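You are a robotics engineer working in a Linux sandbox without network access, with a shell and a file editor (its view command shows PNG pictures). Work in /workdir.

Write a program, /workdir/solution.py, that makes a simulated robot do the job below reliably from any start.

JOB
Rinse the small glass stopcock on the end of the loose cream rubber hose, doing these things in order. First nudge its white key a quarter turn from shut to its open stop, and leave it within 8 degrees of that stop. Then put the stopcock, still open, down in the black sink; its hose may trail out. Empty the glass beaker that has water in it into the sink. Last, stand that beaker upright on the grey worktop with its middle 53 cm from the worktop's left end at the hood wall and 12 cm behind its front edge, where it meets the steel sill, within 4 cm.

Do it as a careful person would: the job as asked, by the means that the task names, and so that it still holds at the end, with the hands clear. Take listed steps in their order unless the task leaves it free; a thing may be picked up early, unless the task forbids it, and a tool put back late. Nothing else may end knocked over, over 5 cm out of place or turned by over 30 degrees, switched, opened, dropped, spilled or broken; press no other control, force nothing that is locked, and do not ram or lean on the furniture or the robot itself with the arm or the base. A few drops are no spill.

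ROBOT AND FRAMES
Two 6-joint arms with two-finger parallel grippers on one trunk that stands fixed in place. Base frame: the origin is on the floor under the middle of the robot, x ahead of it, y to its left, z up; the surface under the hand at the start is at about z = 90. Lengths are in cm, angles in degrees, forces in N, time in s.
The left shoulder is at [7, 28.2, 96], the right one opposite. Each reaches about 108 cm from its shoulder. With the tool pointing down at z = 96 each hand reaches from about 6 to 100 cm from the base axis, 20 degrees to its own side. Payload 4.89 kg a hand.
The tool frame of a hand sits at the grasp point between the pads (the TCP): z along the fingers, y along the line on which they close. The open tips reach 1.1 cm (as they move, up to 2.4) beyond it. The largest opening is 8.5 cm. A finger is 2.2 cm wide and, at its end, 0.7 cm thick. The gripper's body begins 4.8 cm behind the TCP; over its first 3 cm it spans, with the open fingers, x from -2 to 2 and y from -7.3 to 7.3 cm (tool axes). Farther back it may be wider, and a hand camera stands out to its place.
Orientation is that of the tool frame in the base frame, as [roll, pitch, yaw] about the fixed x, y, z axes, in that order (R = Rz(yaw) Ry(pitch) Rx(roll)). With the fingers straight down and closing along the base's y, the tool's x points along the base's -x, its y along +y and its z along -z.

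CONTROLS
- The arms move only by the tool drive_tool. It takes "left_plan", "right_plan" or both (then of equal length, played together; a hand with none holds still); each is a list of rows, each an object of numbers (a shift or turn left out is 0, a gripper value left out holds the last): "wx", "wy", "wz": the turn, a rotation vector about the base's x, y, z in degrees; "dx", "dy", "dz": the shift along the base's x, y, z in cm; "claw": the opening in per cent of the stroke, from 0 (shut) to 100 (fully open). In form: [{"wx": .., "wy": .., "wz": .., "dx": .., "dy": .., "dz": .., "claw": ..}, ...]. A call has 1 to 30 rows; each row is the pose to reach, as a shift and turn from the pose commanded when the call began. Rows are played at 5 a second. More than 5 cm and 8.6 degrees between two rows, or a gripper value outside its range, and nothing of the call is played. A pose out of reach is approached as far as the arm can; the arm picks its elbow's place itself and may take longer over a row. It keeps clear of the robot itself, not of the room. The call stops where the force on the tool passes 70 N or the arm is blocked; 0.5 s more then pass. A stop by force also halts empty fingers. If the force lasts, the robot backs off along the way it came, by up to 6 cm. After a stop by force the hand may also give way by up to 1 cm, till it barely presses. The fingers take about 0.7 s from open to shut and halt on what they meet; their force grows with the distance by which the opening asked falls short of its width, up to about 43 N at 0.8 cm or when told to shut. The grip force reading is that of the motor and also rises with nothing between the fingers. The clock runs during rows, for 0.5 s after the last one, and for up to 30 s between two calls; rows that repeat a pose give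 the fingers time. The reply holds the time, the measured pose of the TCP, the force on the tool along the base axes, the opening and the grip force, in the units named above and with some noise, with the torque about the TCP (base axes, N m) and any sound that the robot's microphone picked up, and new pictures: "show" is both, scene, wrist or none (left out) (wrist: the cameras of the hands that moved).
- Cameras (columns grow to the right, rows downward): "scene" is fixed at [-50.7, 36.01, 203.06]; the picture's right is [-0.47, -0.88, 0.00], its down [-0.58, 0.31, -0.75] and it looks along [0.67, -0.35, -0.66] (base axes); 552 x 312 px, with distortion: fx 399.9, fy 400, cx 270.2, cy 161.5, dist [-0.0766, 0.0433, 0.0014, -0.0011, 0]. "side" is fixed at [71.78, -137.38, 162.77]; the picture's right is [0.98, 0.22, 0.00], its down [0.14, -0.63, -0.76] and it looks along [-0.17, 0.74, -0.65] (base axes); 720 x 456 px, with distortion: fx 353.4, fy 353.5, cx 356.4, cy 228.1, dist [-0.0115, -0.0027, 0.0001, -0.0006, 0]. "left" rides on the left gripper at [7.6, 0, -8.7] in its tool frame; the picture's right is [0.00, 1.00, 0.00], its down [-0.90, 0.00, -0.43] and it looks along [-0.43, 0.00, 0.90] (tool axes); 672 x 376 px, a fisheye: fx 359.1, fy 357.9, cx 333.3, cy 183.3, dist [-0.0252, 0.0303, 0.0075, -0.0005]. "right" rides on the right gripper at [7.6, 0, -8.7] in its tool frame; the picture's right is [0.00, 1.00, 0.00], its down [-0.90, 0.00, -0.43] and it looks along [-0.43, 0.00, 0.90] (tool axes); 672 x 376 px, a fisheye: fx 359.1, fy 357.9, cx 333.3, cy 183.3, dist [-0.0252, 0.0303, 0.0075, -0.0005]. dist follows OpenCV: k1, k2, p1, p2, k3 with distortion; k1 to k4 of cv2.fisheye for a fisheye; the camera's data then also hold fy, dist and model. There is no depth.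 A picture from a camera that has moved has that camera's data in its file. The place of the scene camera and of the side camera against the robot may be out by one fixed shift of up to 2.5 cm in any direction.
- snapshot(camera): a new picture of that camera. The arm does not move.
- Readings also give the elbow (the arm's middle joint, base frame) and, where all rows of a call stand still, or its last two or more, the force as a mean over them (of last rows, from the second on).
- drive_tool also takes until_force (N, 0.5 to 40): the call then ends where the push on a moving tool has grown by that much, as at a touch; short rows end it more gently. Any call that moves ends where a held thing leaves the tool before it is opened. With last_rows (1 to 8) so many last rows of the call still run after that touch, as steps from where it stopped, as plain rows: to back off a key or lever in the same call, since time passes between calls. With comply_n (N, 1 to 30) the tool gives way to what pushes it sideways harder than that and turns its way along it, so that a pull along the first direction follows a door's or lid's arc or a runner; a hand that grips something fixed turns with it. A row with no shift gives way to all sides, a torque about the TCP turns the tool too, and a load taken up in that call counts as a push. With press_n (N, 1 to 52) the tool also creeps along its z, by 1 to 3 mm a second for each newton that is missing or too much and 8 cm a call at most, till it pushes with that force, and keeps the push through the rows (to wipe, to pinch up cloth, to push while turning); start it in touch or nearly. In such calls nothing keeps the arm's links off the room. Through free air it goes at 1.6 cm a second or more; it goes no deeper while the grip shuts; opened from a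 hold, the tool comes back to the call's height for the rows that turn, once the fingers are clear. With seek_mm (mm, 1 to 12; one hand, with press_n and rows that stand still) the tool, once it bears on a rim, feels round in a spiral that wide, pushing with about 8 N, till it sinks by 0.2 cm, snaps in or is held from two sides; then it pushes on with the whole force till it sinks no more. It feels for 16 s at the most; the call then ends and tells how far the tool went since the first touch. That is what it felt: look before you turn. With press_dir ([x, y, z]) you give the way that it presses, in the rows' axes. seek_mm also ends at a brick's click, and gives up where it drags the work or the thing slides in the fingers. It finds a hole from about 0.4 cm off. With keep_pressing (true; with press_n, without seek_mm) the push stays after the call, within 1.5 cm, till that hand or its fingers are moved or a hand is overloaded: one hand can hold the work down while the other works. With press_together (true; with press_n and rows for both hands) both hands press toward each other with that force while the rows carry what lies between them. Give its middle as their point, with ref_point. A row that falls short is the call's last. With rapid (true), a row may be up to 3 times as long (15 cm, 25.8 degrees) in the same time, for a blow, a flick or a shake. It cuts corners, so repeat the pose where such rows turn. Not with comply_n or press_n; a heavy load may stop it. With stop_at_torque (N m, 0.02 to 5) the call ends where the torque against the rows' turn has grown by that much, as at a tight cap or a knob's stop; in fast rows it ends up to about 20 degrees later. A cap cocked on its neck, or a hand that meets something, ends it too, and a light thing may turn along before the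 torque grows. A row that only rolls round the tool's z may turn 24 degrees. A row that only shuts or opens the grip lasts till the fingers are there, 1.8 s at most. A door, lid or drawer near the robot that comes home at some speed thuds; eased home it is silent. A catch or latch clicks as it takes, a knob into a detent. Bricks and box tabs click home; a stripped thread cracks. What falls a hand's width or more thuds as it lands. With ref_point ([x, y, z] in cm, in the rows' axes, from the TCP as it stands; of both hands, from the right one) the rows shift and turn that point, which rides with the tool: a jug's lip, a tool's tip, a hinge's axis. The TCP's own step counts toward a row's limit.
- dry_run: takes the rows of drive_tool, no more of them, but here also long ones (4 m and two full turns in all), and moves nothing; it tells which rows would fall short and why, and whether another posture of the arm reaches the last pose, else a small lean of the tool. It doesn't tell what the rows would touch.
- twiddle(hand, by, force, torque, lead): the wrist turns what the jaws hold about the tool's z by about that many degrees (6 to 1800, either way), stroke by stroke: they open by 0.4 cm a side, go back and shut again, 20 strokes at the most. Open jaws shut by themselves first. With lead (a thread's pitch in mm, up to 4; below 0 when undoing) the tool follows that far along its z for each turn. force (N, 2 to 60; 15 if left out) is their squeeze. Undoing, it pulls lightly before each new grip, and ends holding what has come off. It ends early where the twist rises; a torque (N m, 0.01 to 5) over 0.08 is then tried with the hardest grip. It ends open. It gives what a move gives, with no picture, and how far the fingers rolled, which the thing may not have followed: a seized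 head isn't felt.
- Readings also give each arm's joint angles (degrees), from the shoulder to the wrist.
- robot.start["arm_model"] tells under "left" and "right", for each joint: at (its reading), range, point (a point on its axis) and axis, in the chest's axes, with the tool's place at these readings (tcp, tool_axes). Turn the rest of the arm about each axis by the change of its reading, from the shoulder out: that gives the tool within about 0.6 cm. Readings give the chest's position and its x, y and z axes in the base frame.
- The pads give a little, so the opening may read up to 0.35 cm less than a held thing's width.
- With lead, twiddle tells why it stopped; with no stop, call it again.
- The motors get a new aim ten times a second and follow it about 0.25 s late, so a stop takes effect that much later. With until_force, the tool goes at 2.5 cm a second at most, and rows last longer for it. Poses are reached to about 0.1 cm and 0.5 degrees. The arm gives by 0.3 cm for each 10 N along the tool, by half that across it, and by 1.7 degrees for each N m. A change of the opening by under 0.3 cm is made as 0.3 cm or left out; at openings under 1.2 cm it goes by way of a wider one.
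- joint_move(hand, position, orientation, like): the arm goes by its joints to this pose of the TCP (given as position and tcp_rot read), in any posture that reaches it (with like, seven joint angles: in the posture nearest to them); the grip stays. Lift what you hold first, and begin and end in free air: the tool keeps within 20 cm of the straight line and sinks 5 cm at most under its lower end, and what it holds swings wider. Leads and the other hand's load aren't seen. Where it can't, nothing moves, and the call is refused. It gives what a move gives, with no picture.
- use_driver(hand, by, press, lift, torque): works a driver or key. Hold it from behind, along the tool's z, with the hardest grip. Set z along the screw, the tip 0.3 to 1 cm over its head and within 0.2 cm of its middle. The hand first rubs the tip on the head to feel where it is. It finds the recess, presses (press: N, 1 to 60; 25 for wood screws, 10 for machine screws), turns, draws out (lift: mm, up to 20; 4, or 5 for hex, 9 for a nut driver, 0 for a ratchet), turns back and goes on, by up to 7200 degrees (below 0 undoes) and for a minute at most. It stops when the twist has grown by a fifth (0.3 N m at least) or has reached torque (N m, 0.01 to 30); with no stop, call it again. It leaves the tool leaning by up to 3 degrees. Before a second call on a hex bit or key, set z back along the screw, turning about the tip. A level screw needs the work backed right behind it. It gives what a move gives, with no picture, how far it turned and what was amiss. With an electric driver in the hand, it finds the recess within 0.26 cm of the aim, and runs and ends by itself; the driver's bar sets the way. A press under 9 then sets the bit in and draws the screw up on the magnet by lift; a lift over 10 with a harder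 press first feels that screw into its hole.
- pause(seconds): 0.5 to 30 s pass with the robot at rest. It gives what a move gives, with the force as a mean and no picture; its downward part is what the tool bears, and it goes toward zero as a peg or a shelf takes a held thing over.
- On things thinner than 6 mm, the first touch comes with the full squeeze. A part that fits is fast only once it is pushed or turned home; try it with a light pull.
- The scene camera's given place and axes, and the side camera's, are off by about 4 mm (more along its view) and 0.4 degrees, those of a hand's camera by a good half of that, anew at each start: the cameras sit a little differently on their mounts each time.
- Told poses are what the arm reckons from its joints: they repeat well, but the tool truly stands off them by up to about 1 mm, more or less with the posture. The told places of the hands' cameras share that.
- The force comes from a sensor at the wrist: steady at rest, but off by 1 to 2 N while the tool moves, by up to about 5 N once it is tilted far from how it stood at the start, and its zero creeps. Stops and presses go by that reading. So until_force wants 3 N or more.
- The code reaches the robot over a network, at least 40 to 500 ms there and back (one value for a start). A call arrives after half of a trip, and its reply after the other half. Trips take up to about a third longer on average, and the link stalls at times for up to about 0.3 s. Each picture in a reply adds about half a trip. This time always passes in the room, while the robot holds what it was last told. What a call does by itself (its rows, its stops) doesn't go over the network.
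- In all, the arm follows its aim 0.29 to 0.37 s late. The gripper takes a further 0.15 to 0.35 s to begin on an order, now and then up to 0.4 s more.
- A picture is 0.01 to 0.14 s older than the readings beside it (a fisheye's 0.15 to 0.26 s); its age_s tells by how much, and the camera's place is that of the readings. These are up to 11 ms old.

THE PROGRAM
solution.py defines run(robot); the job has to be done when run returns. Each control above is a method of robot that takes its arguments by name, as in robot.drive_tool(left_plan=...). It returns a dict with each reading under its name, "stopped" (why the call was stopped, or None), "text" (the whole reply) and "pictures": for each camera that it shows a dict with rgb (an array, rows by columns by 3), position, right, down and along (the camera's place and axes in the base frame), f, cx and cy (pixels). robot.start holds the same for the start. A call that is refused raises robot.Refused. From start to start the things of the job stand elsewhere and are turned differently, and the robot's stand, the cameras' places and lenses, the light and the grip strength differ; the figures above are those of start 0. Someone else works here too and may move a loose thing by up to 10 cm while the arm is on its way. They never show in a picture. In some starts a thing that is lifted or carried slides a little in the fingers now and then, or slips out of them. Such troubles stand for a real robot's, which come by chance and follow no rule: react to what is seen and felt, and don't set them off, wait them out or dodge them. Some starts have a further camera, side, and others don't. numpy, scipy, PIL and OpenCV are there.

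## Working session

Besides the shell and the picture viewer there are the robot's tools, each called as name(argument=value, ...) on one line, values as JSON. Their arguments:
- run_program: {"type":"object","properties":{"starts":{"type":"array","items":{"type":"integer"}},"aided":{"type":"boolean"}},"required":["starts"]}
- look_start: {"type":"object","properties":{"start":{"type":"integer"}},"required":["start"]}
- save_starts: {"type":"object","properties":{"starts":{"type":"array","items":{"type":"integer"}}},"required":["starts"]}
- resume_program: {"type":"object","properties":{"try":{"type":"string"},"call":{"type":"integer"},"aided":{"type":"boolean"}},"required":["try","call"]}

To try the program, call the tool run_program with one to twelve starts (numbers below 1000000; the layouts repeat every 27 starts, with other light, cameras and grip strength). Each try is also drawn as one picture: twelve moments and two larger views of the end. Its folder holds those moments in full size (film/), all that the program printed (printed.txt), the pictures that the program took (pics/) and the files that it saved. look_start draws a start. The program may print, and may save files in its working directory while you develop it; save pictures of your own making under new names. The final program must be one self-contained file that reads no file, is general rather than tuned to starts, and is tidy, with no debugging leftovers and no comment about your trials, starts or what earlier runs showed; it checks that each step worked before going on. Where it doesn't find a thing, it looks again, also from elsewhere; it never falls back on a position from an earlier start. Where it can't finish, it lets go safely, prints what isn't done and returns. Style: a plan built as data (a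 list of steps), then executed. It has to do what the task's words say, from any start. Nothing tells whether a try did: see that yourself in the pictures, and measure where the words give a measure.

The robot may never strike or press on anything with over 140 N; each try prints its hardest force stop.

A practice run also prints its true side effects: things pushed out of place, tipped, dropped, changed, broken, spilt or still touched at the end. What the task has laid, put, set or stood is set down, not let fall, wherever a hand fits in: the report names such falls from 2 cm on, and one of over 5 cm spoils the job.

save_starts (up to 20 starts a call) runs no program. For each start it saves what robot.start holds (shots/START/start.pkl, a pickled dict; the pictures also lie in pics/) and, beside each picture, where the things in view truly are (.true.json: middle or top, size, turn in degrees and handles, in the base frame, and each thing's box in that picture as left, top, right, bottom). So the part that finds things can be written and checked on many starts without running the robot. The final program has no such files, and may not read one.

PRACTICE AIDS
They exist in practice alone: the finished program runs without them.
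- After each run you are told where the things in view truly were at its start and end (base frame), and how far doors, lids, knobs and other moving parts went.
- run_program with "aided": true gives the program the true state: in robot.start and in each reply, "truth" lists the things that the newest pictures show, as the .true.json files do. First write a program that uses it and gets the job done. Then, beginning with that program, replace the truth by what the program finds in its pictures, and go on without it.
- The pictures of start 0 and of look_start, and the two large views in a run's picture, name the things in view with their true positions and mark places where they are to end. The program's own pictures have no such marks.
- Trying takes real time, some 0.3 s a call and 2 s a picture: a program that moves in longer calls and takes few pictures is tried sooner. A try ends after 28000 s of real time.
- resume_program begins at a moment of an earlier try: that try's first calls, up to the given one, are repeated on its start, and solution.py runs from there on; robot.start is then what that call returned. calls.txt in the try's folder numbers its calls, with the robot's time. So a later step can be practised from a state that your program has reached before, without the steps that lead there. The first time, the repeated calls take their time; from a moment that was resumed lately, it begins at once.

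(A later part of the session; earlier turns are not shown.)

run_program(starts=[218,225,236,226,242,220,234], aided=true)

```text
start 218: the program ran to its end; ended at 241 s after 122 calls; force stops 0; side effects: none; picture: runs/014_start218/film.png
truly, at the start (base frame, cm): stopcock key middle [46.5, -5.6, 93.0], turned to 0.0 degrees (shut 0.0, open 90.0); glass stopcock middle [43.2, -5.0, 91.1], turned 171.0 degrees; cup sink top [68.0, 38.0, 75.7], turned -90.0 degrees; tall beaker middle [52.3, 14.7, 95.6], turned -170.0 degrees; cup sink middle [68.0, 38.0, 80.7], turned -90.0 degrees; hood worktop front top [47.5, -50.0, 90.0], turned -90.0 degrees; tube cap middle [70.7, 2.8, 100.3], turned -90.0 degrees; tube cap middle [69.7, 7.1, 100.3], turned -90.0 degrees; assay tube middle [70.7, 2.8, 95.5], turned -90.0 degrees; stirring rod middle [63.3, 5.0, 90.3], turned -94.0 degrees; evaporating basin middle [71.0, -13.0, 91.8], turned -90.0 degrees; sponge middle [71.0, 20.5, 91.6]; assay tube middle [69.7, 7.1, 95.5], turned -90.0 degrees; small rack middle [72.0, 2.0, 92.6], turned -77.0 degrees; medium beaker middle [68.0, -37.0, 94.8], turned -62.0 degrees; spare hose middle [18.5, 2.6, 88.9]
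truly, at the end (base frame, cm): glass stopcock middle [74.4, 38.2, 78.4], turned 173.0 degrees; cup sink top [68.0, 38.0, 75.7], turned -90.0 degrees; tall beaker middle [46.7, -0.2, 95.6], turned -175.0 degrees; cup sink middle [68.0, 38.0, 80.7], turned -90.0 degrees; hood worktop front top [47.5, -50.0, 90.0], turned -90.0 degrees; tube cap middle [70.7, 2.8, 100.3], turned -90.0 degrees; tube cap middle [69.7, 7.1, 100.3], turned -90.0 degrees; hood light switch middle [25.2, 58.0, 130.1], turned to 11.0 degrees (shut -11.0, open 11.0); hood fan switch middle [25.2, 58.0, 115.1], turned to 11.0 degrees (shut -11.0, open 11.0); stirring rod middle [63.3, 5.0, 90.3], turned -94.0 degrees; spare hose middle [52.6, 44.6, 89.8]; assay tube middle [70.7, 2.8, 95.5], turned -90.0 degrees; evaporating basin middle [71.0, -13.0, 91.8], turned -90.0 degrees; assay tube middle [69.7, 7.1, 95.5], turned -90.0 degrees; sponge middle [71.0, 20.5, 91.6]; small rack middle [72.0, 2.0, 92.6], turned -77.0 degrees
truly, parts that move: stopcock key turns from 0 (shut) to 90 (open) degrees: 0 at the start, 0 to 90 on the way, 90 at the end; hood fan switch turns from -11 (shut) to 11 (open) degrees: 11 at the start, 11 to 11 on the way, 11 at the end; battery balance tare key slides from 0 (shut) to 2 (open) mm: -0 at the start, -0 to -0 on the way, -0 at the end; water tap lever turns from 0 (shut) to 80 (open) degrees: 0 at the start, 0 to 0 on the way, 0 at the end; hood light switch turns from -11 (shut) to 11 (open) degrees: 11 at the start, 11 to 11 on the way, 11 at the end
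Could not yet put the stopcock down in the sink: injected slip.
Done.

start 225: the program ran to its end; ended at 193 s after 96 calls; force stops 0; side effects: stopcock was dropped, not set down; glass stopcock was let fall 31 cm into its place; picture: runs/014_start225/film.png
truly, at the start (base frame, cm): stopcock key middle [54.2, -21.7, 93.0], turned to 0.0 degrees (shut 0.0, open 90.0); glass stopcock middle [54.6, -18.3, 91.1], turned 84.0 degrees; cup sink top [68.0, 38.0, 75.7], turned -90.0 degrees; tall beaker middle [50.0, 13.0, 95.6], turned -90.0 degrees; cup sink middle [68.0, 38.0, 80.7], turned -90.0 degrees; hood worktop front top [47.5, -50.0, 90.0], turned -90.0 degrees; spare hose middle [45.3, 0.8, 92.1]; tube cap middle [70.7, 2.8, 100.3], turned -90.0 degrees; tube cap middle [69.7, 7.1, 100.3], turned -90.0 degrees; assay tube middle [70.7, 2.8, 95.5], turned -90.0 degrees; evaporating basin middle [71.0, -13.0, 91.8], turned -90.0 degrees; stirring rod middle [63.3, 5.0, 90.3], turned -94.0 degrees; assay tube middle [69.7, 7.1, 95.5], turned -90.0 degrees; sponge middle [71.0, 20.5, 91.6]; small rack middle [72.0, 2.0, 92.6], turned -77.0 degrees; medium beaker middle [68.0, -37.0, 94.8], turned -62.0 degrees
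truly, at the end (base frame, cm): stopcock key middle [64.5, -22.7, 93.0], turned to 89.8 degrees (shut 0.0, open 90.0); glass stopcock middle [64.5, -19.3, 91.1], turned 89.0 degrees; cup sink top [68.0, 38.0, 75.7], turned -90.0 degrees; tall beaker middle [50.0, 13.0, 95.6], turned -90.0 degrees; cup sink middle [68.0, 38.0, 80.7], turned -90.0 degrees; hood worktop front top [47.5, -50.0, 90.0], turned -90.0 degrees; evaporating basin middle [71.1, -13.0, 91.8], turned -92.0 degrees; tube cap middle [70.9, 2.8, 100.3], turned -87.0 degrees; medium beaker middle [68.0, -37.0, 94.8], turned -62.0 degrees; weighing boat middle [82.0, -18.5, 90.5], turned -105.0 degrees; assay tube middle [70.9, 2.8, 95.5], turned -87.0 degrees; spare hose middle [54.7, 0.9, 92.2]; measuring cylinder middle [88.0, -25.0, 102.5], turned -90.0 degrees; small rack middle [72.3, 2.1, 92.6], turned -74.0 degrees; assay tube middle [69.7, 7.0, 95.5], turned -87.0 degrees; stirring rod middle [63.3, 5.0, 90.3], turned -94.0 degrees
truly, parts that move: stopcock key turns from 0 (shut) to 90 (open) degrees: 0 at the start, 0 to 89.8 on the way, 89.8 at the end; hood fan switch turns from -11 (shut) to 11 (open) degrees: 11 at the start, 11 to 11 on the way, 11 at the end; battery balance tare key slides from 0 (shut) to 2 (open) mm: -0 at the start, -0 to -0 on the way, -0 at the end
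Could not yet put the stopcock down in the sink: injected slip.
Could not yet put the stopcock down in the sink: the stopcock has moved.
Could not yet put the stopcock down in the sink: the stopcock has moved.
Could not yet put the stopcock down in the sink: the stopcock has moved.
Could not yet put the stopcock down in the sink: the stopcock has moved.
Could not yet put the stopcock down in the sink: the stopcock has moved.
Could not yet put the stopcock down in the sink: the stopcock has moved.
Not done: find the stopcock; put the stopcock down in the sink; empty the beaker into the sink; stand the beaker at its place.

start 236: the program ran to its end; ended at 229 s after 123 calls; force stops 0; side effects: stopcock was dropped, not set down; glass stopcock was let fall 19 cm into its place; picture: runs/014_start236/film.png
truly, at the start (base frame, cm): stopcock key middle [49.9, -15.8, 93.0], turned to 0.0 degrees (shut 0.0, open 90.0); glass stopcock middle [48.1, -12.9, 91.1], turned 121.0 degrees; cup sink top [68.0, 38.0, 75.7], turned -90.0 degrees; tall beaker middle [50.0, 13.0, 95.6], turned -90.0 degrees; cup sink middle [68.0, 38.0, 80.7], turned -90.0 degrees; hood worktop front top [47.5, -50.0, 90.0], turned -90.0 degrees; hood light switch middle [25.2, 58.0, 130.1], turned to 11.0 degrees (shut -11.0, open 11.0); tube cap middle [70.7, 2.8, 100.3], turned -90.0 degrees; tube cap middle [69.7, 7.1, 100.3], turned -90.0 degrees; assay tube middle [70.7, 2.8, 95.5], turned -90.0 degrees; stirring rod middle [63.3, 5.0, 90.3], turned -94.0 degrees; assay tube middle [69.7, 7.1, 95.5], turned -90.0 degrees; spare hose middle [29.4, -2.6, 87.1]; evaporating basin middle [71.0, -13.0, 91.8], turned -90.0 degrees; small rack middle [72.0,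 2.0, 92.6], turned -77.0 degrees; sponge middle [71.0, 20.5, 91.6]
truly, at the end (base frame, cm): glass stopcock middle [63.1, 32.6, 77.8], turned 94.0 degrees; cup sink top [68.0, 38.0, 75.7], turned -90.0 degrees; tall beaker middle [46.7, 0.0, 95.6], turned -86.0 degrees; cup sink middle [68.0, 38.0, 80.7], turned -90.0 degrees; hood worktop front top [47.5, -50.0, 90.0], turned -90.0 degrees; hood light switch middle [25.2, 58.0, 130.1], turned to 11.0 degrees (shut -11.0, open 11.0); tube cap middle [70.7, 2.8, 100.3], turned -90.0 degrees; tube cap middle [69.7, 7.1, 100.3], turned -90.0 degrees; hood fan switch middle [25.2, 58.0, 115.1], turned to 11.0 degrees (shut -11.0, open 11.0); stirring rod middle [63.3, 5.0, 90.3], turned -94.0 degrees; spare hose middle [52.2, 45.0, 89.5]; assay tube middle [70.7, 2.8, 95.5], turned -90.0 degrees; evaporating basin middle [71.0, -13.0, 91.8], turned -90.0 degrees; assay tube middle [69.7, 7.1, 95.5], turned -90.0 degrees; sponge middle [71.0, 20.5, 91.6]; small rack middle [72.0, 2.0, 92.6], turned -77.0 degrees
truly, parts that move: stopcock key turns from 0 (shut) to 90 (open) degrees: 0 at the start, 0 to 90 on the way, 90 at the end; hood light switch turns from -11 (shut) to 11 (open) degrees: 11 at the start, 11 to 11 on the way, 11 at the end; hood fan switch turns from -11 (shut) to 11 (open) degrees: 11 at the start, 11 to 11 on the way, 11 at the end; battery balance tare key slides from 0 (shut) to 2 (open) mm: -0 at the start, -0 to -0 on the way, -0 at the end; water tap lever turns from 0 (shut) to 80 (open) degrees: 0 at the start, 0 to 0 on the way, 0 at the end
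Could not yet put the stopcock down in the sink: injected slip.
Done.

start 226: the program ran to its end; ended at 247 s after 129 calls; force stops 0; side effects: none; picture: runs/014_start226/film.png
truly, at the start (base frame, cm): stopcock key middle [59.1, 3.3, 93.0], turned to 0.0 degrees (shut 0.0, open 90.0); glass stopcock middle [56.3, 1.5, 91.1], turned -146.0 degrees; cup sink top [68.0, 38.0, 75.7], turned -90.0 degrees; tall beaker middle [54.4, 14.8, 95.6], turned -63.0 degrees; cup sink middle [68.0, 38.0, 80.7], turned -90.0 degrees; hood worktop front top [47.5, -50.0, 90.0], turned -90.0 degrees; hood light switch middle [25.2, 58.0, 130.1], turned to 11.0 degrees (shut -11.0, open 11.0); spare hose middle [34.0, -10.0, 88.4]; tube cap middle [70.7, 2.8, 100.3], turned -90.0 degrees; tube cap middle [69.7, 7.1, 100.3], turned -90.0 degrees; stirring rod middle [63.3, 5.0, 90.3], turned -94.0 degrees; assay tube middle [70.7, 2.8, 95.5], turned -90.0 degrees; assay tube middle [69.7, 7.1, 95.5], turned -90.0 degrees; sponge middle [71.0, 20.5, 91.6]; evaporating basin middle [71.0, -13.0, 91.8], turned -90.0 degrees; small rack middle [72.0, 2.0, 92.6], turned -77.0 degrees
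truly, at the end (base frame, cm): stopcock key middle [72.3, 35.7, 78.7], turned to 90.0 degrees (shut 0.0, open 90.0); glass stopcock middle [69.5, 38.4, 78.9], turned 155.0 degrees; cup sink top [68.0, 38.0, 75.7], turned -90.0 degrees; tall beaker middle [47.2, -0.3, 95.6], turned -66.0 degrees; cup sink middle [68.0, 38.0, 80.7], turned -90.0 degrees; hood worktop front top [47.5, -50.0, 90.0], turned -90.0 degrees; tube cap middle [70.7, 2.8, 100.3], turned -90.0 degrees; hood light switch middle [25.2, 58.0, 130.1], turned to 11.0 degrees (shut -11.0, open 11.0); tube cap middle [69.7, 7.1, 100.3], turned -90.0 degrees; hood fan switch middle [25.2, 58.0, 115.1], turned to 11.0 degrees (shut -11.0, open 11.0); spare hose middle [49.3, 45.7, 90.9]; stirring rod middle [63.3, 5.0, 90.3], turned -94.0 degrees; assay tube middle [70.7, 2.8, 95.5], turned -90.0 degrees; evaporating basin middle [71.0, -13.0, 91.8], turned -90.0 degrees; assay tube middle [69.7, 7.1, 95.5], turned -90.0 degrees; sponge middle [71.0, 20.5, 91.6]
truly, parts that move: stopcock key turns from 0 (shut) to 90 (open) degrees: 0 at the start, 0 to 90 on the way, 90 at the end; hood light switch turns from -11 (shut) to 11 (open) degrees: 11 at the start, 11 to 11 on the way, 11 at the end; hood fan switch turns from -11 (shut) to 11 (open) degrees: 11 at the start, 11 to 11 on the way, 11 at the end; battery balance tare key slides from 0 (shut) to 2 (open) mm: -0 at the start, -0 to -0 on the way, -0 at the end; water tap lever turns from 0 (shut) to 80 (open) degrees: 0 at the start, 0 to 0 on the way, 0 at the end
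Could not yet empty the beaker into the sink: injected slip.
Done.

start 242: the program ran to its end; ended at 264 s after 118 calls; force stops 0; side effects: none; picture: runs/014_start242/film.png
truly, at the start (base frame, cm): stopcock key middle [45.1, -15.4, 93.0], turned to 0.0 degrees (shut 0.0, open 90.0); glass stopcock middle [46.1, -12.1, 91.1], turned 74.0 degrees; cup sink top [63.0, 43.0, 75.7], turned -90.0 degrees; tall beaker middle [52.4, 20.2, 95.6], turned -87.0 degrees; cup sink middle [63.0, 43.0, 80.7], turned -90.0 degrees; hood worktop front top [42.5, -45.0, 90.0], turned -90.0 degrees; sponge middle [66.0, 25.5, 91.6]; tube cap middle [64.7, 12.1, 100.3], turned -90.0 degrees; water tap lever middle [82.0, 40.6, 96.4], turned to 0.0 degrees (shut 0.0, open 80.0); tube cap middle [65.7, 7.8, 100.3], turned -90.0 degrees; spare hose middle [59.2, -16.3, 92.1]; assay tube middle [64.7, 12.1, 95.5], turned -90.0 degrees; waste beaker middle [80.0, 24.0, 96.3], turned -50.0 degrees; stirring rod middle [58.3, 10.0, 90.3], turned -94.0 degrees; assay tube middle [65.7, 7.8, 95.5], turned -90.0 degrees; evaporating basin middle [66.0, -8.0, 91.8], turned -90.0 degrees
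truly, at the end (base frame, cm): stopcock key middle [58.0, 50.8, 79.1], turned to 90.0 degrees (shut 0.0, open 90.0); glass stopcock middle [58.0, 47.3, 77.4], turned -64.0 degrees; cup sink top [63.0, 43.0, 75.7], turned -90.0 degrees; tall beaker middle [42.1, 5.0, 95.6], turned -85.0 degrees; cup sink middle [63.0, 43.0, 80.7], turned -90.0 degrees; hood worktop front top [42.5, -45.0, 90.0], turned -90.0 degrees; tube cap middle [64.7, 12.1, 100.3], turned -90.0 degrees; tube cap middle [65.7, 7.8, 100.3], turned -90.0 degrees; hood light switch middle [20.2, 63.0, 130.1], turned to 11.0 degrees (shut -11.0, open 11.0); spare hose middle [51.2, 42.6, 88.5]; stirring rod middle [58.3, 10.0, 90.3], turned -94.0 degrees; hood fan switch middle [20.2, 63.0, 115.1], turned to 11.0 degrees (shut -11.0, open 11.0); assay tube middle [65.7, 7.8, 95.5], turned -90.0 degrees; assay tube middle [64.7, 12.1, 95.5], turned -90.0 degrees; evaporating basin middle [66.0, -8.0, 91.8], turned -90.0 degrees; sponge middle [66.0, 25.5, 91.6]
truly, parts that move: stopcock key turns from 0 (shut) to 90 (open) degrees: 0 at the start, 0 to 90 on the way, 90 at the end; water tap lever turns from 0 (shut) to 80 (open) degrees: 0 at the start, 0 to 0 on the way, 0 at the end; battery balance tare key slides from 0 (shut) to 2 (open) mm: -0 at the start, -0 to -0 on the way, -0 at the end; hood light switch turns from -11 (shut) to 11 (open) degrees: 11 at the start, 11 to 11 on the way, 11 at the end; hood fan switch turns from -11 (shut) to 11 (open) degrees: 11 at the start, 11 to 11 on the way, 11 at the end
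Could not yet put the stopcock down in the sink: injected slip.
Done.

start 220: the program ran to its end; ended at 252 s after 121 calls; force stops 0; side effects: none; picture: runs/014_start220/film.png
truly, at the start (base frame, cm): stopcock key middle [39.9, -3.8, 93.0], turned to 0.0 degrees (shut 0.0, open 90.0); glass stopcock middle [43.0, -2.5, 91.1], turned 22.0 degrees; cup sink top [63.0, 38.0, 75.7], turned -90.0 degrees; tall beaker middle [43.6, 13.5, 95.6], turned 123.0 degrees; cup sink middle [63.0, 38.0, 80.7], turned -90.0 degrees; hood worktop front top [42.5, -50.0, 90.0], turned -90.0 degrees; hood light switch middle [20.2, 58.0, 130.1], turned to 11.0 degrees (shut -11.0, open 11.0); hood fan switch middle [20.2, 58.0, 115.1], turned to 11.0 degrees (shut -11.0, open 11.0); tube cap middle [65.7, 2.8, 100.3], turned -90.0 degrees; tube cap middle [64.7, 7.1, 100.3], turned -90.0 degrees; stirring rod middle [58.3, 5.0, 90.3], turned -94.0 degrees; assay tube middle [65.7, 2.8, 95.5], turned -90.0 degrees; spare hose middle [58.1, -15.4, 91.7]; assay tube middle [64.7, 7.1, 95.5], turned -90.0 degrees; small rack middle [67.0, 2.0, 92.6], turned -77.0 degrees; evaporating basin middle [66.0, -13.0, 91.8], turned -90.0 degrees
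truly, at the end (base frame, cm): stopcock key middle [62.0, 42.4, 78.8], turned to 90.0 degrees (shut 0.0, open 90.0); glass stopcock middle [59.8, 39.2, 78.8], turned -106.0 degrees; cup sink top [63.0, 38.0, 75.7], turned -90.0 degrees; tall beaker middle [42.0, -0.4, 95.6], turned 135.0 degrees; cup sink middle [63.0, 38.0, 80.7], turned -90.0 degrees; hood worktop front top [42.5, -50.0, 90.0], turned -90.0 degrees; spare hose middle [43.8, 38.5, 90.1]; tube cap middle [65.7, 2.8, 100.3], turned -90.0 degrees; tube cap middle [64.7, 7.1, 100.3], turned -90.0 degrees; hood light switch middle [20.2, 58.0, 130.1], turned to 11.0 degrees (shut -11.0, open 11.0); stirring rod middle [58.3, 5.0, 90.3], turned -94.0 degrees; hood fan switch middle [20.2, 58.0, 115.1], turned to 11.0 degrees (shut -11.0, open 11.0); evaporating basin middle [66.0, -13.0, 91.8], turned -90.0 degrees; assay tube middle [65.7, 2.8, 95.5], turned -90.0 degrees; assay tube middle [64.7, 7.1, 95.5], turned -90.0 degrees; sponge middle [66.0, 20.5, 91.6]
truly, parts that move: stopcock key turns from 0 (shut) to 90 (open) degrees: 0 at the start, 0 to 90 on the way, 90 at the end; hood light switch turns from -11 (shut) to 11 (open) degrees: 11 at the start, 11 to 11 on the way, 11 at the end; hood fan switch turns from -11 (shut) to 11 (open) degrees: 11 at the start, 11 to 11 on the way, 11 at the end; battery balance tare key slides from 0 (shut) to 2 (open) mm: -0 at the start, -0 to -0 on the way, -0 at the end; water tap lever turns from 0 (shut) to 80 (open) degrees: 0 at the start, 0 to 0 on the way, 0 at the end
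Could not yet put the stopcock down in the sink: injected slip.
Done.

start 234: the program ran to its end; ended at 222 s after 101 calls; force stops 0; side effects: none; picture: runs/014_start234/film.png
truly, at the start (base frame, cm): stopcock key middle [50.4, 4.0, 93.0], turned to 0.0 degrees (shut 0.0, open 90.0); glass stopcock middle [53.7, 3.1, 91.1], turned -15.0 degrees; cup sink top [68.0, 38.0, 75.7], turned -90.0 degrees; tall beaker middle [56.9, 15.7, 95.6], turned 1.0 degrees; cup sink middle [68.0, 38.0, 80.7], turned -90.0 degrees; hood worktop front top [47.5, -50.0, 90.0], turned -90.0 degrees; hood fan switch middle [25.2, 58.0, 115.1], turned to 11.0 degrees (shut -11.0, open 11.0); tube cap middle [70.7, 2.8, 100.3], turned -90.0 degrees; tube cap middle [69.7, 7.1, 100.3], turned -90.0 degrees; spare hose middle [63.0, -17.7, 91.4]; stirring rod middle [63.3, 5.0, 90.3], turned -94.0 degrees; assay tube middle [70.7, 2.8, 95.5], turned -90.0 degrees; assay tube middle [69.7, 7.1, 95.5], turned -90.0 degrees; evaporating basin middle [71.0, -13.0, 91.8], turned -90.0 degrees; small rack middle [72.0, 2.0, 92.6], turned -77.0 degrees
truly, at the end (base frame, cm): stopcock key middle [70.1, 44.2, 78.8], turned to 90.0 degrees (shut 0.0, open 90.0); glass stopcock middle [67.6, 41.2, 78.9], turned -113.0 degrees; cup sink top [68.0, 38.0, 75.7], turned -90.0 degrees; tall beaker middle [47.2, 0.3, 95.6], turned 4.0 degrees; cup sink middle [68.0, 38.0, 80.7], turned -90.0 degrees; hood worktop front top [47.5, -50.0, 90.0], turned -90.0 degrees; spare hose middle [49.5, 40.4, 91.0]; tube cap middle [69.7, 7.1, 100.3], turned -90.0 degrees; tube cap middle [70.7, 2.8, 100.3], turned -90.0 degrees; hood light switch middle [25.2, 58.0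, 130.1], turned to 11.0 degrees (shut -11.0, open 11.0); stirring rod middle [63.3, 5.0, 90.3], turned -94.0 degrees; hood fan switch middle [25.2, 58.0, 115.1], turned to 11.0 degrees (shut -11.0, open 11.0); assay tube middle [70.7, 2.8, 95.5], turned -90.0 degrees; assay tube middle [69.7, 7.1, 95.5], turned -90.0 degrees; evaporating basin middle [71.0, -13.0, 91.8], turned -90.0 degrees; sponge middle [71.0, 20.5, 91.6]
truly, parts that move: stopcock key turns from 0 (shut) to 90 (open) degrees: 0 at the start, 0 to 90 on the way, 90 at the end; hood fan switch turns from -11 (shut) to 11 (open) degrees: 11 at the start, 11 to 11 on the way, 11 at the end; battery balance tare key slides from 0 (shut) to 2 (open) mm: -0 at the start, -0 to -0 on the way, -0 at the end; water tap lever turns from 0 (shut) to 80 (open) degrees: 0 at the start, 0 to 0 on the way, 0 at the end; hood light switch turns from -11 (shut) to 11 (open) degrees: 11 at the start, 11 to 11 on the way, 11 at the end
Done.
```

```bash
cd /workdir && python summ.py 014 2>&1 | head -60; ls runs/014_start225 runs/014_start225/pics | head -80; tail -40 runs/014_start225/log.txt
```

```text
218 2 (2.0,right,(30,0,False),(2,10,0)) keys 0.0 90.0 | F 4.8 take_beaker | lay 78.9 put 95.84 o 7.76 | bk  sc [[46.1, -6.8, 92.2]]
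220 4 (2.0,left,(25,-10,False),(2,10,0)) keys 0.0 90.0 | F 7.2 take_beaker | lay 78.98 put 95.83 o 7.79 | bk  sc [[28.4, 12.6, 92.3]] lay_stopcock._carry2:d
225 9 (2.0,left,(30,0,False),(2,10,0)) keys 0.0 89.8 | F 1.6 nudge | lay put o | bk  sc  lay_stopcock._carry2:d
226 10 (1.64,left,(35,0,False),(2,10,270)) keys 0.0 90.0 | F 4.6 take_beaker | lay 78.55 put 95.87 o 7.96 | bk  sc 
234 18 (1.38,left,(20,10,True),(2,30,45)) keys 0.0 90.0 | F 5.4 take_beaker | lay 78.48 put 99.16 o 7.72 | bk  sc 
236 20 (2.0,left,(30,0,False),(2,10,0)) keys 0.0 90.0 | F 3.9 nudge | lay put 96.42 o 7.87 | bk  sc  lay_stopcock._carry2:d
242 26 (2.0,left,(30,0,False),(2,10,0)) keys 0.0 90.0 | F 4.8 take_beaker | lay 78.56 put 95.81 o 7.71 | bk  sc 
runs/014_start225:
calls.txt
film
film.png
log.txt
pics
printed.txt
snap_01_seek_hood.pkl
snap_02_seek_stopcock.pkl
snap_03_seek_beaker.pkl
snap_04_close_look.pkl
snap_05_grasp_collar.pkl
snap_06_view_key.pkl
snap_07_view_key.pkl
snap_08_close_look.pkl
snap_09_close_look.pkl
snap_10_grasp_collar.pkl
snap_11_seek_stopcock.pkl
snap_12_close_look.pkl
snap_13_seek_stopcock.pkl
snap_14_close_look.pkl
snap_15_seek_stopcock.pkl
snap_16_close_look.pkl
snap_17_seek_stopcock.pkl
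snap_18_close_look.pkl
snap_19_seek_stopcock.pkl
snap_20_close_look.pkl
snap_21_seek_stopcock.pkl
snap_22_close_look.pkl
solution.py

runs/014_start225/pics:
000_left.json
000_left.png
000_right.json
000_right.png
000_scene.json
000_scene.png
000_side.json
000_side.png
003_left.json
003_left.png
007_right.json
007_right.png
010_left.json
010_left.png
016_left.json
016_left.png
019_left.json
019_left.png
026_right.json
026_right.png
037_right.json
037_right.png
045_left.json
045_left.png
049_left.json
049_left.png
052_left.json
052_left.png
065_right.json
065_right.png
071_left.json
071_left.png
076_right.json
076_right.png
081_left.json
081_left.png
086_right.json
086_right.png
091_left.json
091_left.png
096_right.json
096_right.png
101_left.json
101_left.png
106_right.json
106_right.png
111_left.json
111_left.png
    trace_hose (34, 30)
    plan_laying ((0, 20, True), [67.09, 39.43, 78.73], [-160.0, 0.0, -30.0])
c69 t133.3 park.travel r [51.41, -48.01, 120.01] F [0.1, 0.1, 0.2] o 0.0 
c70 t137.4 close_look.travel l [64.38, -17.55, 106.98] F [0.0, -0.3, -0.2] o 8.48 
c72 snap 16 left lay_stopcock.close_look TRUE key [64.5, -22.7, 92.2] 89.8 yaw -91.0 tilt 0 bk [50.0, 13.0, 95.6]
    find_stopcock None
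    find_beaker ([57.33, 4.39], 0.26)
c73 t143.1 park.travel l [43.58, 23.99, 123.98] F [0.9, 0.0, 0.4] o 0.0 
c74 t146.4 seek_stopcock.travel r [39.54, -13.95, 122.96] F [0.6, 0.0, 0.0] o 8.53 
c76 snap 17 right seek_stopcock TRUE key [64.5, -22.7, 92.2] 89.8 yaw -91.0 tilt 0 bk [50.0, 13.0, 95.6]
    find_stopcock ('collar', [64.3, -16.31], 'key', [64.39, -22.82], 'yaw', -89.2, 'turned', 88.2)
    trace_hose (34, 30)
    plan_laying ((0, 20, True), [67.09, 39.43, 78.73], [-160.0, 0.0, -30.0])
c77 t151.2 park.travel r [51.46, -48.06, 119.94] F [0.1, 0.4, 0.5] o 0.0 
c78 t155.3 close_look.travel l [64.28, -17.56, 106.94] F [-0.4, 0.2, 0.7] o 8.53 
c80 snap 18 left lay_stopcock.close_look TRUE key [64.5, -22.7, 92.2] 89.8 yaw -91.0 tilt 0 bk [50.0, 13.0, 95.6]
    find_stopcock None
    find_beaker ([50.65, 0.55], 0.24)
c81 t161.0 park.travel l [43.55, 24.06, 124.01] F [0.4, 0.2, -0.1] o 0.0 
c82 t164.3 seek_stopcock.travel r [39.5, -13.94, 122.99] F [0.9, 0.0, -0.2] o 8.53 
c84 snap 19 right seek_stopcock TRUE key [64.5, -22.7, 92.2] 89.8 yaw -91.0 tilt 0 bk [50.0, 13.0, 95.6]
    find_stopcock ('collar', [64.28, -16.31], 'key', [64.46, -22.74], 'yaw', -88.4, 'turned', 88.4)
    trace_hose (34, 29)
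    plan_laying ((0, 20, True), [65.24, 39.32, 78.73], [-160.0, 0.0, -15.0])
c85 t169.2 park.travel r [51.43, -47.99, 120.01] F [0.2, 0.9, 0.3] o 0.0 
c86 t173.2 close_look.travel l [64.25, -17.53, 106.95] F [0.4, 0.1, 0.5] o 8.53 
c88 snap 20 left lay_stopcock.close_look TRUE key [64.5, -22.7, 92.2] 89.8 yaw -91.0 tilt 0 bk [50.0, 13.0, 95.6]
    find_stopcock None
    find_beaker ([50.53, 0.55], 0.27)
c89 t178.9 park.travel l [43.52, 24.05, 124.03] F [0.4, -0.4, 0.5] o 0.0 
c90 t182.1 seek_stopcock.travel r [39.46, -13.95, 123.02] F [0.2, 0.2, -0.1] o 8.53 
c92 snap 21 right seek_stopcock TRUE key [64.5, -22.7, 92.2] 89.8 yaw -91.0 tilt 0 bk [50.0, 13.0, 95.6]
    find_stopcock ('collar', [64.41, -16.34], 'key', [64.5, -22.76], 'yaw', -89.2, 'turned', 89.2)
    trace_hose (34, 30)
    plan_laying ((0, 20, True), [67.09, 39.43, 78.73], [-160.0, 0.0, -30.0])
c93 t187.0 park.travel r [51.48, -48.02, 120.01] F [0.5, 0.7, -0.2] o 0.0 
c94 t191.0 close_look.travel l [64.4, -17.52, 107.0] F [-0.3, -0.2, 0.7] o 8.53 
c96 snap 22 left lay_stopcock.close_look TRUE key [64.5, -22.7, 92.2] 89.8 yaw -91.0 tilt 0 bk [50.0, 13.0, 95.6]
    find_stopcock None
    find_beaker ([57.17, 4.55], 0.24)
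```

```bash
cd /workdir && cat src/c_cam.py src/c_find.py
```

```text
# ---------------------------------------------------------------- pictures

class View:
    """A picture from a hand's fisheye camera. What the robot's spheres hide counts as unseen (NaN)."""

    def __init__(self, picture, shift=0.0, spheres=None):
        self.eye = np.array(picture["position"], float) + shift
        self.axes = np.array([picture["right"], picture["down"], picture["along"]], float)
        self.focal = vec(picture["f"], picture["fy"])
        self.middle = vec(picture["cx"], picture["cy"])
        self.lens = np.r_[picture["dist"][::-1], 1.0]
        rgb = np.asarray(picture["rgb"], np.float32)
        self.hidden = np.zeros(rgb.shape[:2], np.float32)
        if spheres is not None:
            self.hidden[self.covered(spheres)] = np.nan
        self.grey = cv2.GaussianBlur(rgb.mean(axis=2), (0, 0), 0.7)
        self.light = np.log(self.grey + 30)
        red, green, blue = cv2.GaussianBlur(rgb, (0, 0), 1.3).transpose(2, 0, 1)
        self.warmth = (red - blue) / (red + blue + 40)
        self.cream = self.warmth + 0.15 * np.log(green + 30)
        self.aqua = (green - red) / (green + red + 40)

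    def covered(self, spheres):
        rows, columns = self.hidden.shape
        rays = self.ray(lattice(np.arange(2, columns, 4), np.arange(2, rows, 4))).swapaxes(0, 1)
        toward, radius = spheres[:, :3] - self.eye, spheres[:, 3]
        distance = np.linalg.norm(toward, axis=1)
        apart = distance > radius + 4
        covered = (rays @ toward[apart].T > np.sqrt(distance[apart] ** 2 - radius[apart] ** 2)).any(axis=2)
        return cv2.resize(covered.astype(np.uint8), (columns, rows), interpolation=cv2.INTER_NEAREST) > 0

    def pixel(self, points):
        local = (np.asarray(points, float) - self.eye) @ self.axes.T
        off_axis = np.hypot(local[..., 0], local[..., 1]) + 1e-9
        angle = np.minimum(np.arctan2(off_axis, local[..., 2]), 1.5)
        scale = angle * np.polyval(self.lens, angle ** 2) / off_axis
        return self.middle + self.focal * local[..., :2] * scale[..., None]

    def ray(self, pixels):
        flat = (np.asarray(pixels, float) - self.middle) / self.focal
        angle = bent = np.linalg.norm(flat, axis=-1, keepdims=True) + 1e-9
        for _ in range(8):
            angle = bent / np.polyval(self.lens, angle ** 2)
        return np.concatenate([flat / bent * np.sin(angle), np.cos(angle)], axis=-1) @ self.axes

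    def values(self, image, points):
        return sample(image + self.hidden, self.pixel(points))

    def share_seen(self, points):
        return float(np.isfinite(self.values(self.grey, points)).mean())

    def edges(self, blur):
        """Each pixel's edge strength (0 to 1) and doubled direction, as a complex number."""
        down, right = np.gradient(np.log(cv2.GaussianBlur(self.grey, (0, 0), 0.5) + 30))
        slope = right + 1j * down
        field = -slope ** 2 / (abs(slope) ** 2 + max(0.012, 3 * np.median(abs(slope))) ** 2)
        return ndimage.gaussian_filter(field, blur)

    def along_edges(self, edges, points, tangents):
        """How well the picture's edges follow the tangents at the points."""
        pixels = self.pixel(points)
        way = (self.pixel(points + 0.1 * tangents) - pixels) @ np.array([1, 1j])
        return (sample(edges + self.hidden, pixels) * np.exp(-2j * np.angle(way))).real


def lattice(*axes):
    """All combinations of the values, as an array of points; a single value adds no dimension."""
    return np.squeeze(np.stack(np.meshgrid(*axes, indexing="ij"), axis=-1)).astype(float)


def around(half, step):
    return np.arange(-round(half / step), round(half / step) + 1) * step


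def sample(image, pixels):
    return ndimage.map_coordinates(image, [pixels[..., 1], pixels[..., 0]], order=1, cval=np.nan)


def mean_seen(values, axis=-1, least=0.0):
    """The mean of what is seen; with less than the share least in sight, the rest counts as zero."""
    seen = np.isfinite(values)
    return np.where(seen, values, 0).sum(axis) / np.maximum(seen.sum(axis), least * values.shape[axis] + 1e-9)


def peak(scores):
    return np.unravel_index(np.argmax(scores), scores.shape)


def climb(score, start, steps):
    """The nearby values with the highest score."""
    simplex = np.vstack([start, start + np.diag(steps)])
    return optimize.minimize(lambda values: -score(values), start, method="Nelder-Mead",
                             options={"initial_simplex": simplex, "xatol": 0.01, "fatol": 1e-4}).x


def camera_shift(picture, position, rot):
    """How far the camera sits off its told place, in the tool frame, and the share of the open pads' outline that agrees."""
    view = View(picture)
    points, outward = [], []
    for side in (-1, 1):
        y = side * STROKE / 2
        for start, end, way in (((-1.1, y, -0.5), (-1.1, y, 0.7), -side * Y), ((-0.7, y, OPEN_TIP), (0.6, y, OPEN_TIP), -side * Y),
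                                ((0.92, y + 0.1 * side, OPEN_TIP), (0.92, y + 0.5 * side, OPEN_TIP), X)):
            points.append(np.linspace(start, end, 8))
            outward.append(np.tile(way, (8, 1)))
    points, outward = np.vstack(points), np.vstack(outward)

    def steps(shift, width):
        inner, outer = (view.values(view.grey, position + (points - shift + side * outward) @ rot.T) for side in (-width, width))
        return np.nan_to_num(outer - inner)

    shifts = lattice(*[around(0.8, 0.08)] * 3).reshape(-1, 1, 3)
    shift = shifts[np.argmax(np.clip(steps(shifts, 0.1), -10, 60).mean(axis=1)), 0]
    shift = climb(lambda s: np.sqrt(np.maximum(steps(s, 0.04), 0) + 1).mean(), shift, (0.04,) * 3)
    return shift, float(np.mean(steps(shift, 0.07) > np.maximum(15, 0.6 * steps(shift, 0.2))))


# ---------------------------------------------------------------- finding things

class Stopcock:
    """The collar's middle, the key's pivot, the heading from one to the other, and how far the key is turned from shut."""

    def __init__(self, collar, key, key_heading):
        self.collar, self.key, self.yaw = collar, key, bearing(key - collar)
        self.along = heading(self.yaw)
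        self.turned = wrap(key_heading - self.yaw - 135, 180) + 45

    def shifted(self, shift):
        return Stopcock(self.collar + shift, self.key + shift, self.yaw + 90 + self.turned)


def find_hood(view):
    """The hood, from the black sink and from the worktop's edges at the wall and at the sill; or None."""
    step = 0.5
    points = level(view.eye) + lattice(around(70, step), around(70, step), TOP)
    grey = view.values(view.grey, points)
    dark = np.nan_to_num(np.sign(0.5 * np.median(view.grey) - grey))
    reach = (abs(lattice(around(17, step), around(14, step))) - np.divide(SINK_RIM, 2)).max(axis=-1)
    kernel = np.where(reach < 0, 1 / (reach < 0).sum(), -1 / (reach >= 0).sum())
    guess = points[peak(cv2.filter2D(dark, -1, kernel))]

    shares = np.linspace(-0.45, 0.45, 25)
    rim = np.vstack([lattice(shares, (-0.5, 0.5), 0).reshape(-1, 3), lattice((-0.5, 0.5), shares, 0).reshape(-1, 3)])
    outward, rim = 2 * rim * (abs(rim) == 0.5), rim * (*SINK_RIM, 0)

    def contrast(place, width):
        inner, outer = (view.values(view.light, vec(*place[:2], TOP + 0.2) + (rim + side * outward) @ turn(Z, place[2]).T)
                        for side in (-width, width))
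        return mean_seen(np.clip(outer - inner, -0.6, 0.6), least=0.6)

    place = vec(*guess[:2], 0)
    for width in (0.6, 0.25, 0.1):
        place = climb(lambda p: contrast(p, width), place, (width, width, 2 * width))
    if contrast(place, 0.4) < 0.4:
        return None
    sink, axes = vec(*place[:2], TOP), turn(Z, place[2])
    to_wall = first_border(view, sink, axes[:, 1], np.arange(SINK_RIM[1] / 2 + 1, 40, 0.1), np.outer(np.arange(-30, 12), axes[:, 0]))
    to_edge = first_border(view, sink, -axes[:, 0], np.arange(SINK_RIM[0] / 2 + 1, 60, 0.1), np.outer(np.arange(-45, 10), axes[:, 1]))
    return Hood(sink, place[2], to_edge, to_wall) if to_wall and to_edge else None


def first_border(view, origin, way, distances, line):
    """How far along way the first long, straight border on the worktop lies; or None."""
    points = origin + distances[:, None, None] * way + line
    steps = [abs(view.values(image, points + 0.3 * way) - view.values(image, points - 0.3 * way))
             for image in (view.light, 4 * view.warmth)]
    strength = mean_seen(np.minimum(sum(steps), 0.2), least=0.35)
    strong = np.flatnonzero(strength > 0.13)
    if len(strong) == 0:
        return None
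    near = slice(strong[0], strong[0] + 12)
    return float(distances[near][np.argmax(mean_seen(sum(steps), least=0.35)[near])])


def fit_key(view, guess, reach):
    """The white key's pivot, its heading and its contrast, within reach of the guess."""
    step = max(0.03, norm(view.eye - guess) / 600)
    span = around(reach + 1.8, step)
    points = level(guess, KEY_TOP - KEY_DEPTH / 2) + lattice(span, span, 0)
    plan = view.values(view.grey, points)
    if not np.isfinite(plan).any():
        return guess, 0.0, 0.0
    plan = np.where(np.isfinite(plan), plan, np.nanmedian(plan))
    plan = np.log(cv2.morphologyEx(plan, cv2.MORPH_OPEN, disc(0.15 / step)) + 30)
    sight = guess - view.eye
    smear = sight[:2] / sight[2] * (KEY_DEPTH / 2 - 0.1)
    spots = lattice(around(1.8, step), around(1.8, step))
    within = np.linalg.norm(points[..., :2] - guess[:2], axis=-1) <= reach

    def response(angle, band):
        outside = np.inf
        for share in np.linspace(-1, 1, 5):
            corner = abs((spots + share * smear) @ turn(Z, angle)[:2, :2]) - (KEY_HALF_LENGTH - 0.15, KEY_HALF_WIDTH - 0.15)
            outside = np.minimum(outside, np.linalg.norm(np.maximum(corner, 0), axis=-1) + np.minimum(corner.max(axis=-1), 0) - 0.15)
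        kernel = -outside * np.exp(-0.5 * (outside / band) ** 2)
        kernel = np.where(kernel > 0, kernel / kernel[kernel > 0].sum(), kernel / -kernel[kernel < 0].sum())
        return np.where(within, cv2.filter2D(plan, -1, kernel.astype(np.float32)), -1)

    angle = max(range(0, 180, 10), key=lambda a: response(a, 0.16).max())
    rough = response(angle, 0.16)
    within = np.linalg.norm(points - points[peak(rough)], axis=-1) <= 0.3
    angles = angle + around(10, 1)
    fine = np.array([response(a, max(0.08, 1.5 * step)) for a in angles])
    best, *spot = peak(fine)
    return level(points[tuple(spot)], COLLAR_Z), float(angles[best]), float(rough.max())


def disc(radius):
    return (np.linalg.norm(lattice(around(radius, 1), around(radius, 1)), axis=-1) <= radius + 0.3).astype(np.uint8)


def hose_likeness(view, points, ways):
    """How much the picture shows a cream strip as wide as the hose, running the given ways through the points."""
    across = np.cross(ways, Z)
    middle, left, right = (view.values(view.cream, points + side * across) for side in (0, 1.1, -1.1))
    return middle - np.fmax(left, right)


def find_stopcock(view, hood, guess, reach, is_open):
    """The stopcock within reach of the guess: a black collar between a cream hose and a white key; or None.

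    One that is known to be open may lie on its side: then its key shows which way it points, or else its hose.
    """
    step = 0.12 if reach > 15 else 0.06
    points = level(guess, COLLAR_Z) + lattice(around(reach, step), around(reach, step), 0)
    plan = np.nan_to_num(view.values(view.grey, points)).astype(np.uint8)
    ground = np.minimum(cv2.morphologyEx(plan, cv2.MORPH_CLOSE, np.ones((round(3.5 / step),) * 2)), 1.1 * np.median(view.grey))
    black = cv2.morphologyEx(((plan > 0) & (plan < 0.55 * ground)).astype(np.uint8), cv2.MORPH_CLOSE, disc(0.5 / step))
    labels, _ = ndimage.label(cv2.morphologyEx(black, cv2.MORPH_OPEN, disc(0.35 / step)))
    ways, found = headings(np.arange(0, 360, 6)), []
    for label, box in enumerate(ndimage.find_objects(labels), 1):
        blob = points[box][labels[box] == label]
        collar = blob.mean(axis=0)
        if not (1.3 < len(blob) * step ** 2 < 6 and -hood.to_edge - 8 < hood.local(collar)[0] < 8 and hood.from_opening(collar) > 0):
            continue
        hose = mean_seen(hose_likeness(view, collar - np.linspace(1.5, 2.5, 5)[:, None, None] * ways, ways), axis=0, least=0.5)
        if hose.max() < 0.03:
            continue
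        along = ways[np.argmax(hose)]
        key, angle, contrast = fit_key(view, collar + KEY_TO_COLLAR * along, 2.5)
        if contrast > 0.06 and abs(norm(key - collar) - KEY_TO_COLLAR) < 0.7:
            askew = wrap(angle - bearing(key - collar), 180)
            if is_open and 10 < abs(askew) < 35:
                key = collar + KEY_TO_COLLAR * heading(bearing(key - collar) + askew)
            found.append((min(hose.max(), 0.15) + min(contrast, 0.2), Stopcock(collar, key, angle)))
        elif is_open and hose.max() > 0.06:
            found.append((hose.max() - 1, Stopcock(collar, collar + KEY_TO_COLLAR * along, bearing(along))))
    return max(found, key=lambda entry: entry[0])[1] if found else None


def collar_is_at(view, stopcock):
    top = view.values(view.grey, stopcock.collar + lattice(around(0.4, 0.2), around(0.4, 0.2), 0.5))
    return np.percentile(np.nan_to_num(top), 25) < 0.55 * np.median(view.grey)


def trace_hose(view, stopcock):
    """The hose's course from the collar on, as far as it is seen: points 1 cm apart, in the stopcock's axes."""
    course, yaw = [level(stopcock.collar - 1.5 * stopcock.along, TOP + HOSE_RADIUS)], stopcock.yaw + 180
    while len(course) < 34:
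        yaws = yaw + around(36, 4)
        ways = headings(yaws)
        fits = mean_seen(hose_likeness(view, course[-1] + np.linspace(0.7, 3, 6)[:, None, None] * ways, ways), axis=0, least=0.7)
        if fits.max() < 0.015:
            break
        yaw = yaws[np.argmax(fits)]
        course.append(course[-1] + heading(yaw))
    return (np.array(course) - stopcock.collar) @ turn(Z, stopcock.yaw)


def hose_is_in_sink(view, hood):
    points = hood.at(0, 0, TOP) + lattice(*(around(side / 2 - 1.5, 0.25) for side in SINK_OPENING), 0) @ hood.axes.T
    warm = view.values(view.warmth, points) > np.median(view.warmth) + 0.04
    return np.mean(warm & (view.values(view.grey, points) > 0.45 * np.median(view.grey))) > 0.006


def beaker_outline(view, centres):
    """Points and tangents of a beaker's rim, foot and two sides, as the view shows them."""
    ways = headings(np.arange(0, 360, 10))
    centres = centres[..., None, :]
    rim = centres + (RIM_RADIUS - 0.1) * ways + (BEAKER_HEIGHT - 0.1) * Z
    foot = centres + (BEAKER_RADIUS - 0.1) * ways + 0.2 * Z
    toward = (view.eye - centres) * (1, 1, 0)
    distance = np.maximum(np.linalg.norm(toward, axis=-1, keepdims=True), BEAKER_RADIUS + 0.01)
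    cosine, toward = BEAKER_RADIUS / distance, toward / distance
    sides = [centres + BEAKER_RADIUS * (cosine * toward + side * np.sqrt(1 - cosine ** 2) * np.cross(Z, toward))
             + np.outer(np.linspace(1, BEAKER_HEIGHT - 1.5, 12), Z) for side in (-1, 1)]
    return (rim, np.cross(Z, ways)), (foot, np.cross(Z, ways)), (np.concatenate(sides, axis=-2), Z)


def water_likeness(view, edges, centre):
    """How much a beaker here shows water: the ring of its surface, and its tint against the worktop (0 to 0.3)."""
    ways = headings(np.arange(0, 360, 10))
    rings = centre + (BEAKER_RADIUS - 0.25) * ways + np.arange(2, 8, 0.1)[:, None, None] * Z
    ring = mean_seen(view.along_edges(edges, rings, np.cross(Z, ways)), least=0.6).max()
    inside, outside = (view.values(view.aqua, centre + 2.5 * Z + np.multiply.outer(radii, ways)) for radii in ((1, 2, 3), (6, 7.5)))
    seen = np.isfinite(inside).any() and np.isfinite(outside).any()
    tint = np.nanmedian(inside) - np.nanmedian(outside) if seen else 0
    return 0.4 * min(ring, 0.4) + 20 * np.clip(tint, 0, 0.007)


def find_beaker(view, hood, guess, reach):
    """The middle of the tall beaker's foot within reach of the guess, and how sure that is; at the guess it is surer."""
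    def outline_fit(edges, centres):
        rim, foot, sides = (mean_seen(view.along_edges(edges, *part), least=0.6) for part in beaker_outline(view, centres))
        return 0.5 * rim + 0.2 * foot + 0.3 * sides

    soft, sharp = view.edges(2.5), view.edges(1.0)
    centres = level(guess, TOP) + lattice(around(reach, 0.4), around(reach, 0.4), 0)
    free = (hood.local(centres)[..., 0] < 2) & (hood.from_opening(centres) > 3)
    rough = np.where(free, outline_fit(soft, centres), -1)
    rough = np.where(rough == ndimage.maximum_filter(rough, 5), rough, -1).ravel()
    found = []
    for centre in centres.reshape(-1, 3)[np.argsort(-rough)[:6]]:
        near = centre + lattice(around(0.4, 0.04), around(0.4, 0.04), 0)
        fits = outline_fit(sharp, near)
        centre = near[peak(fits)]
        found.append((centre, fits.max() + water_likeness(view, sharp, centre) + 0.15 * (norm(level(centre - guess)) < 1.2)))
    return max(found, key=lambda entry: entry[1])
```

```bash
cd /workdir && python - <<'E'
from PIL import Image
a=[Image.open(f'runs/014_start225/pics/{n}.png') for n in ('065_right','071_left')]
im=Image.new('RGB',(a[0].width*2,a[0].height))
for i,x in enumerate(a): im.paste(x,(i*x.width,0))
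im.save('v/a.png')
E
cat lib.py tools.py | head -80
```

```text
import glob as _g
exec(compile(''.join(open(f).read() for f in sorted(_g.glob('/workdir/src/[a-f]_*.py'))),'all','exec'))
from tools import *
import time,types
def start_views(s):
    st=load(s); rb=types.SimpleNamespace(start=st); arms=[Arm(rb,h) for h in ('left','right')]
    sp=np.vstack([a.spheres() for a in arms]); vs=[]
    for a in arms:
        c,a.agree=camera_shift(st["pictures"][a.name],a.position,a.rot); a.shift=c
        v=View(st['pictures'][a.name],0 if c is None else a.rot@c,sp); v.rgb=st['pictures'][a.name]['rgb']; vs.append(v)
    return arms,vs
def true_stopcock(t):
    y=t['glass stopcock']['yaw']; k=level(t['stopcock key']['pivot'],COLLAR_Z)
    return Stopcock(k+KEY_TO_COLLAR*heading(y),k,y+90+t['stopcock key']['now'])
def view_of(q):
    c=q['camera']
    if q['opening']>8.45 and c[1]<.97: c=max(c,camera_shift(q['pic'],q['position'],q['rot']),key=lambda f:f[1])
    v=View(q['pic'],q['rot']@c[0],q['spheres']); v.rgb=q['pic']['rgb']; return v
def shown(v):
    im=np.array(v.rgb).copy(); im[np.isnan(v.hidden),0]=160; return im
def dots(im,v,pts,col=(255,0,0),r=1):
    for p in v.pixel(np.reshape(pts,(-1,3))): cv2.circle(im,(int(round(p[0]*8)),int(round(p[1]*8))),r*8,col,-1,cv2.LINE_AA,3)
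import pickle, json, glob, numpy as np, cv2
def load(s): return pickle.load(open(f'/workdir/shots/{s}/start.pkl','rb'))
def truth(s):
    out={}
    for f in sorted(glob.glob(f'/workdir/shots/{s}/pics/*.true.json')):
        for t in json.load(open(f))['things']:
            k=t['name']+('_top' if 'top' in t else '')
            out.setdefault(k,t)
    return out
def sheet(ims,cols,path,scale=1):
    h=max(i.shape[0] for i in ims); w=max(i.shape[1] for i in ims)
    rows=(len(ims)+cols-1)//cols
    S=np.zeros((rows*h,cols*w,3),np.uint8)
    for k,i in enumerate(ims):
        S[(k//cols)*h:(k//cols)*h+i.shape[0],(k%cols)*w:(k%cols)*w+i.shape[1]]=i
    if scale!=1: S=cv2.resize(S,None,fx=scale,fy=scale,interpolation=cv2.INTER_AREA if scale<1 else cv2.INTER_CUBIC)
    cv2.imwrite(path,S[:,:,::-1])
def snaps(run,pat='*'):
    return [pickle.load(open(f,'rb')) for f in sorted(glob.glob(f'/workdir/runs/{run}*/snap_{pat}.pkl'))]
def grid(im,res,step=1,col=(255,0,0)):
    im=im.copy(); h,w=im.shape[:2]; o=im.copy()
    for i in np.arange(-200,200,step):
        x=int(round(w/2+i/res-.5)); y=int(round(h/2+i/res-.5))
        c=(0,200,0) if i==0 else col
        if 0<=x<w: cv2.line(o,(x,0),(x,h),c,1); cv2.putText(im,'%g'%i,(x+1,10),0,.35,(255,255,0),1);cv2.putText(o,'%g'%i,(x+1,10),0,.35,(255,255,0),1)
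        if 0<=y<h: cv2.line(o,(0,y),(w,y),c,1); cv2.putText(im,'%g'%i,(0,y-1),0,.35,(255,255,0),1);cv2.putText(o,'%g'%i,(0,y-1),0,.35,(255,255,0),1)
    return cv2.addWeighted(im,.7,o,.3,0)
def tagged(run,tags):
    out=[]
    for t in tags:
        out+=snaps(run,'*_'+t)
    return out
```

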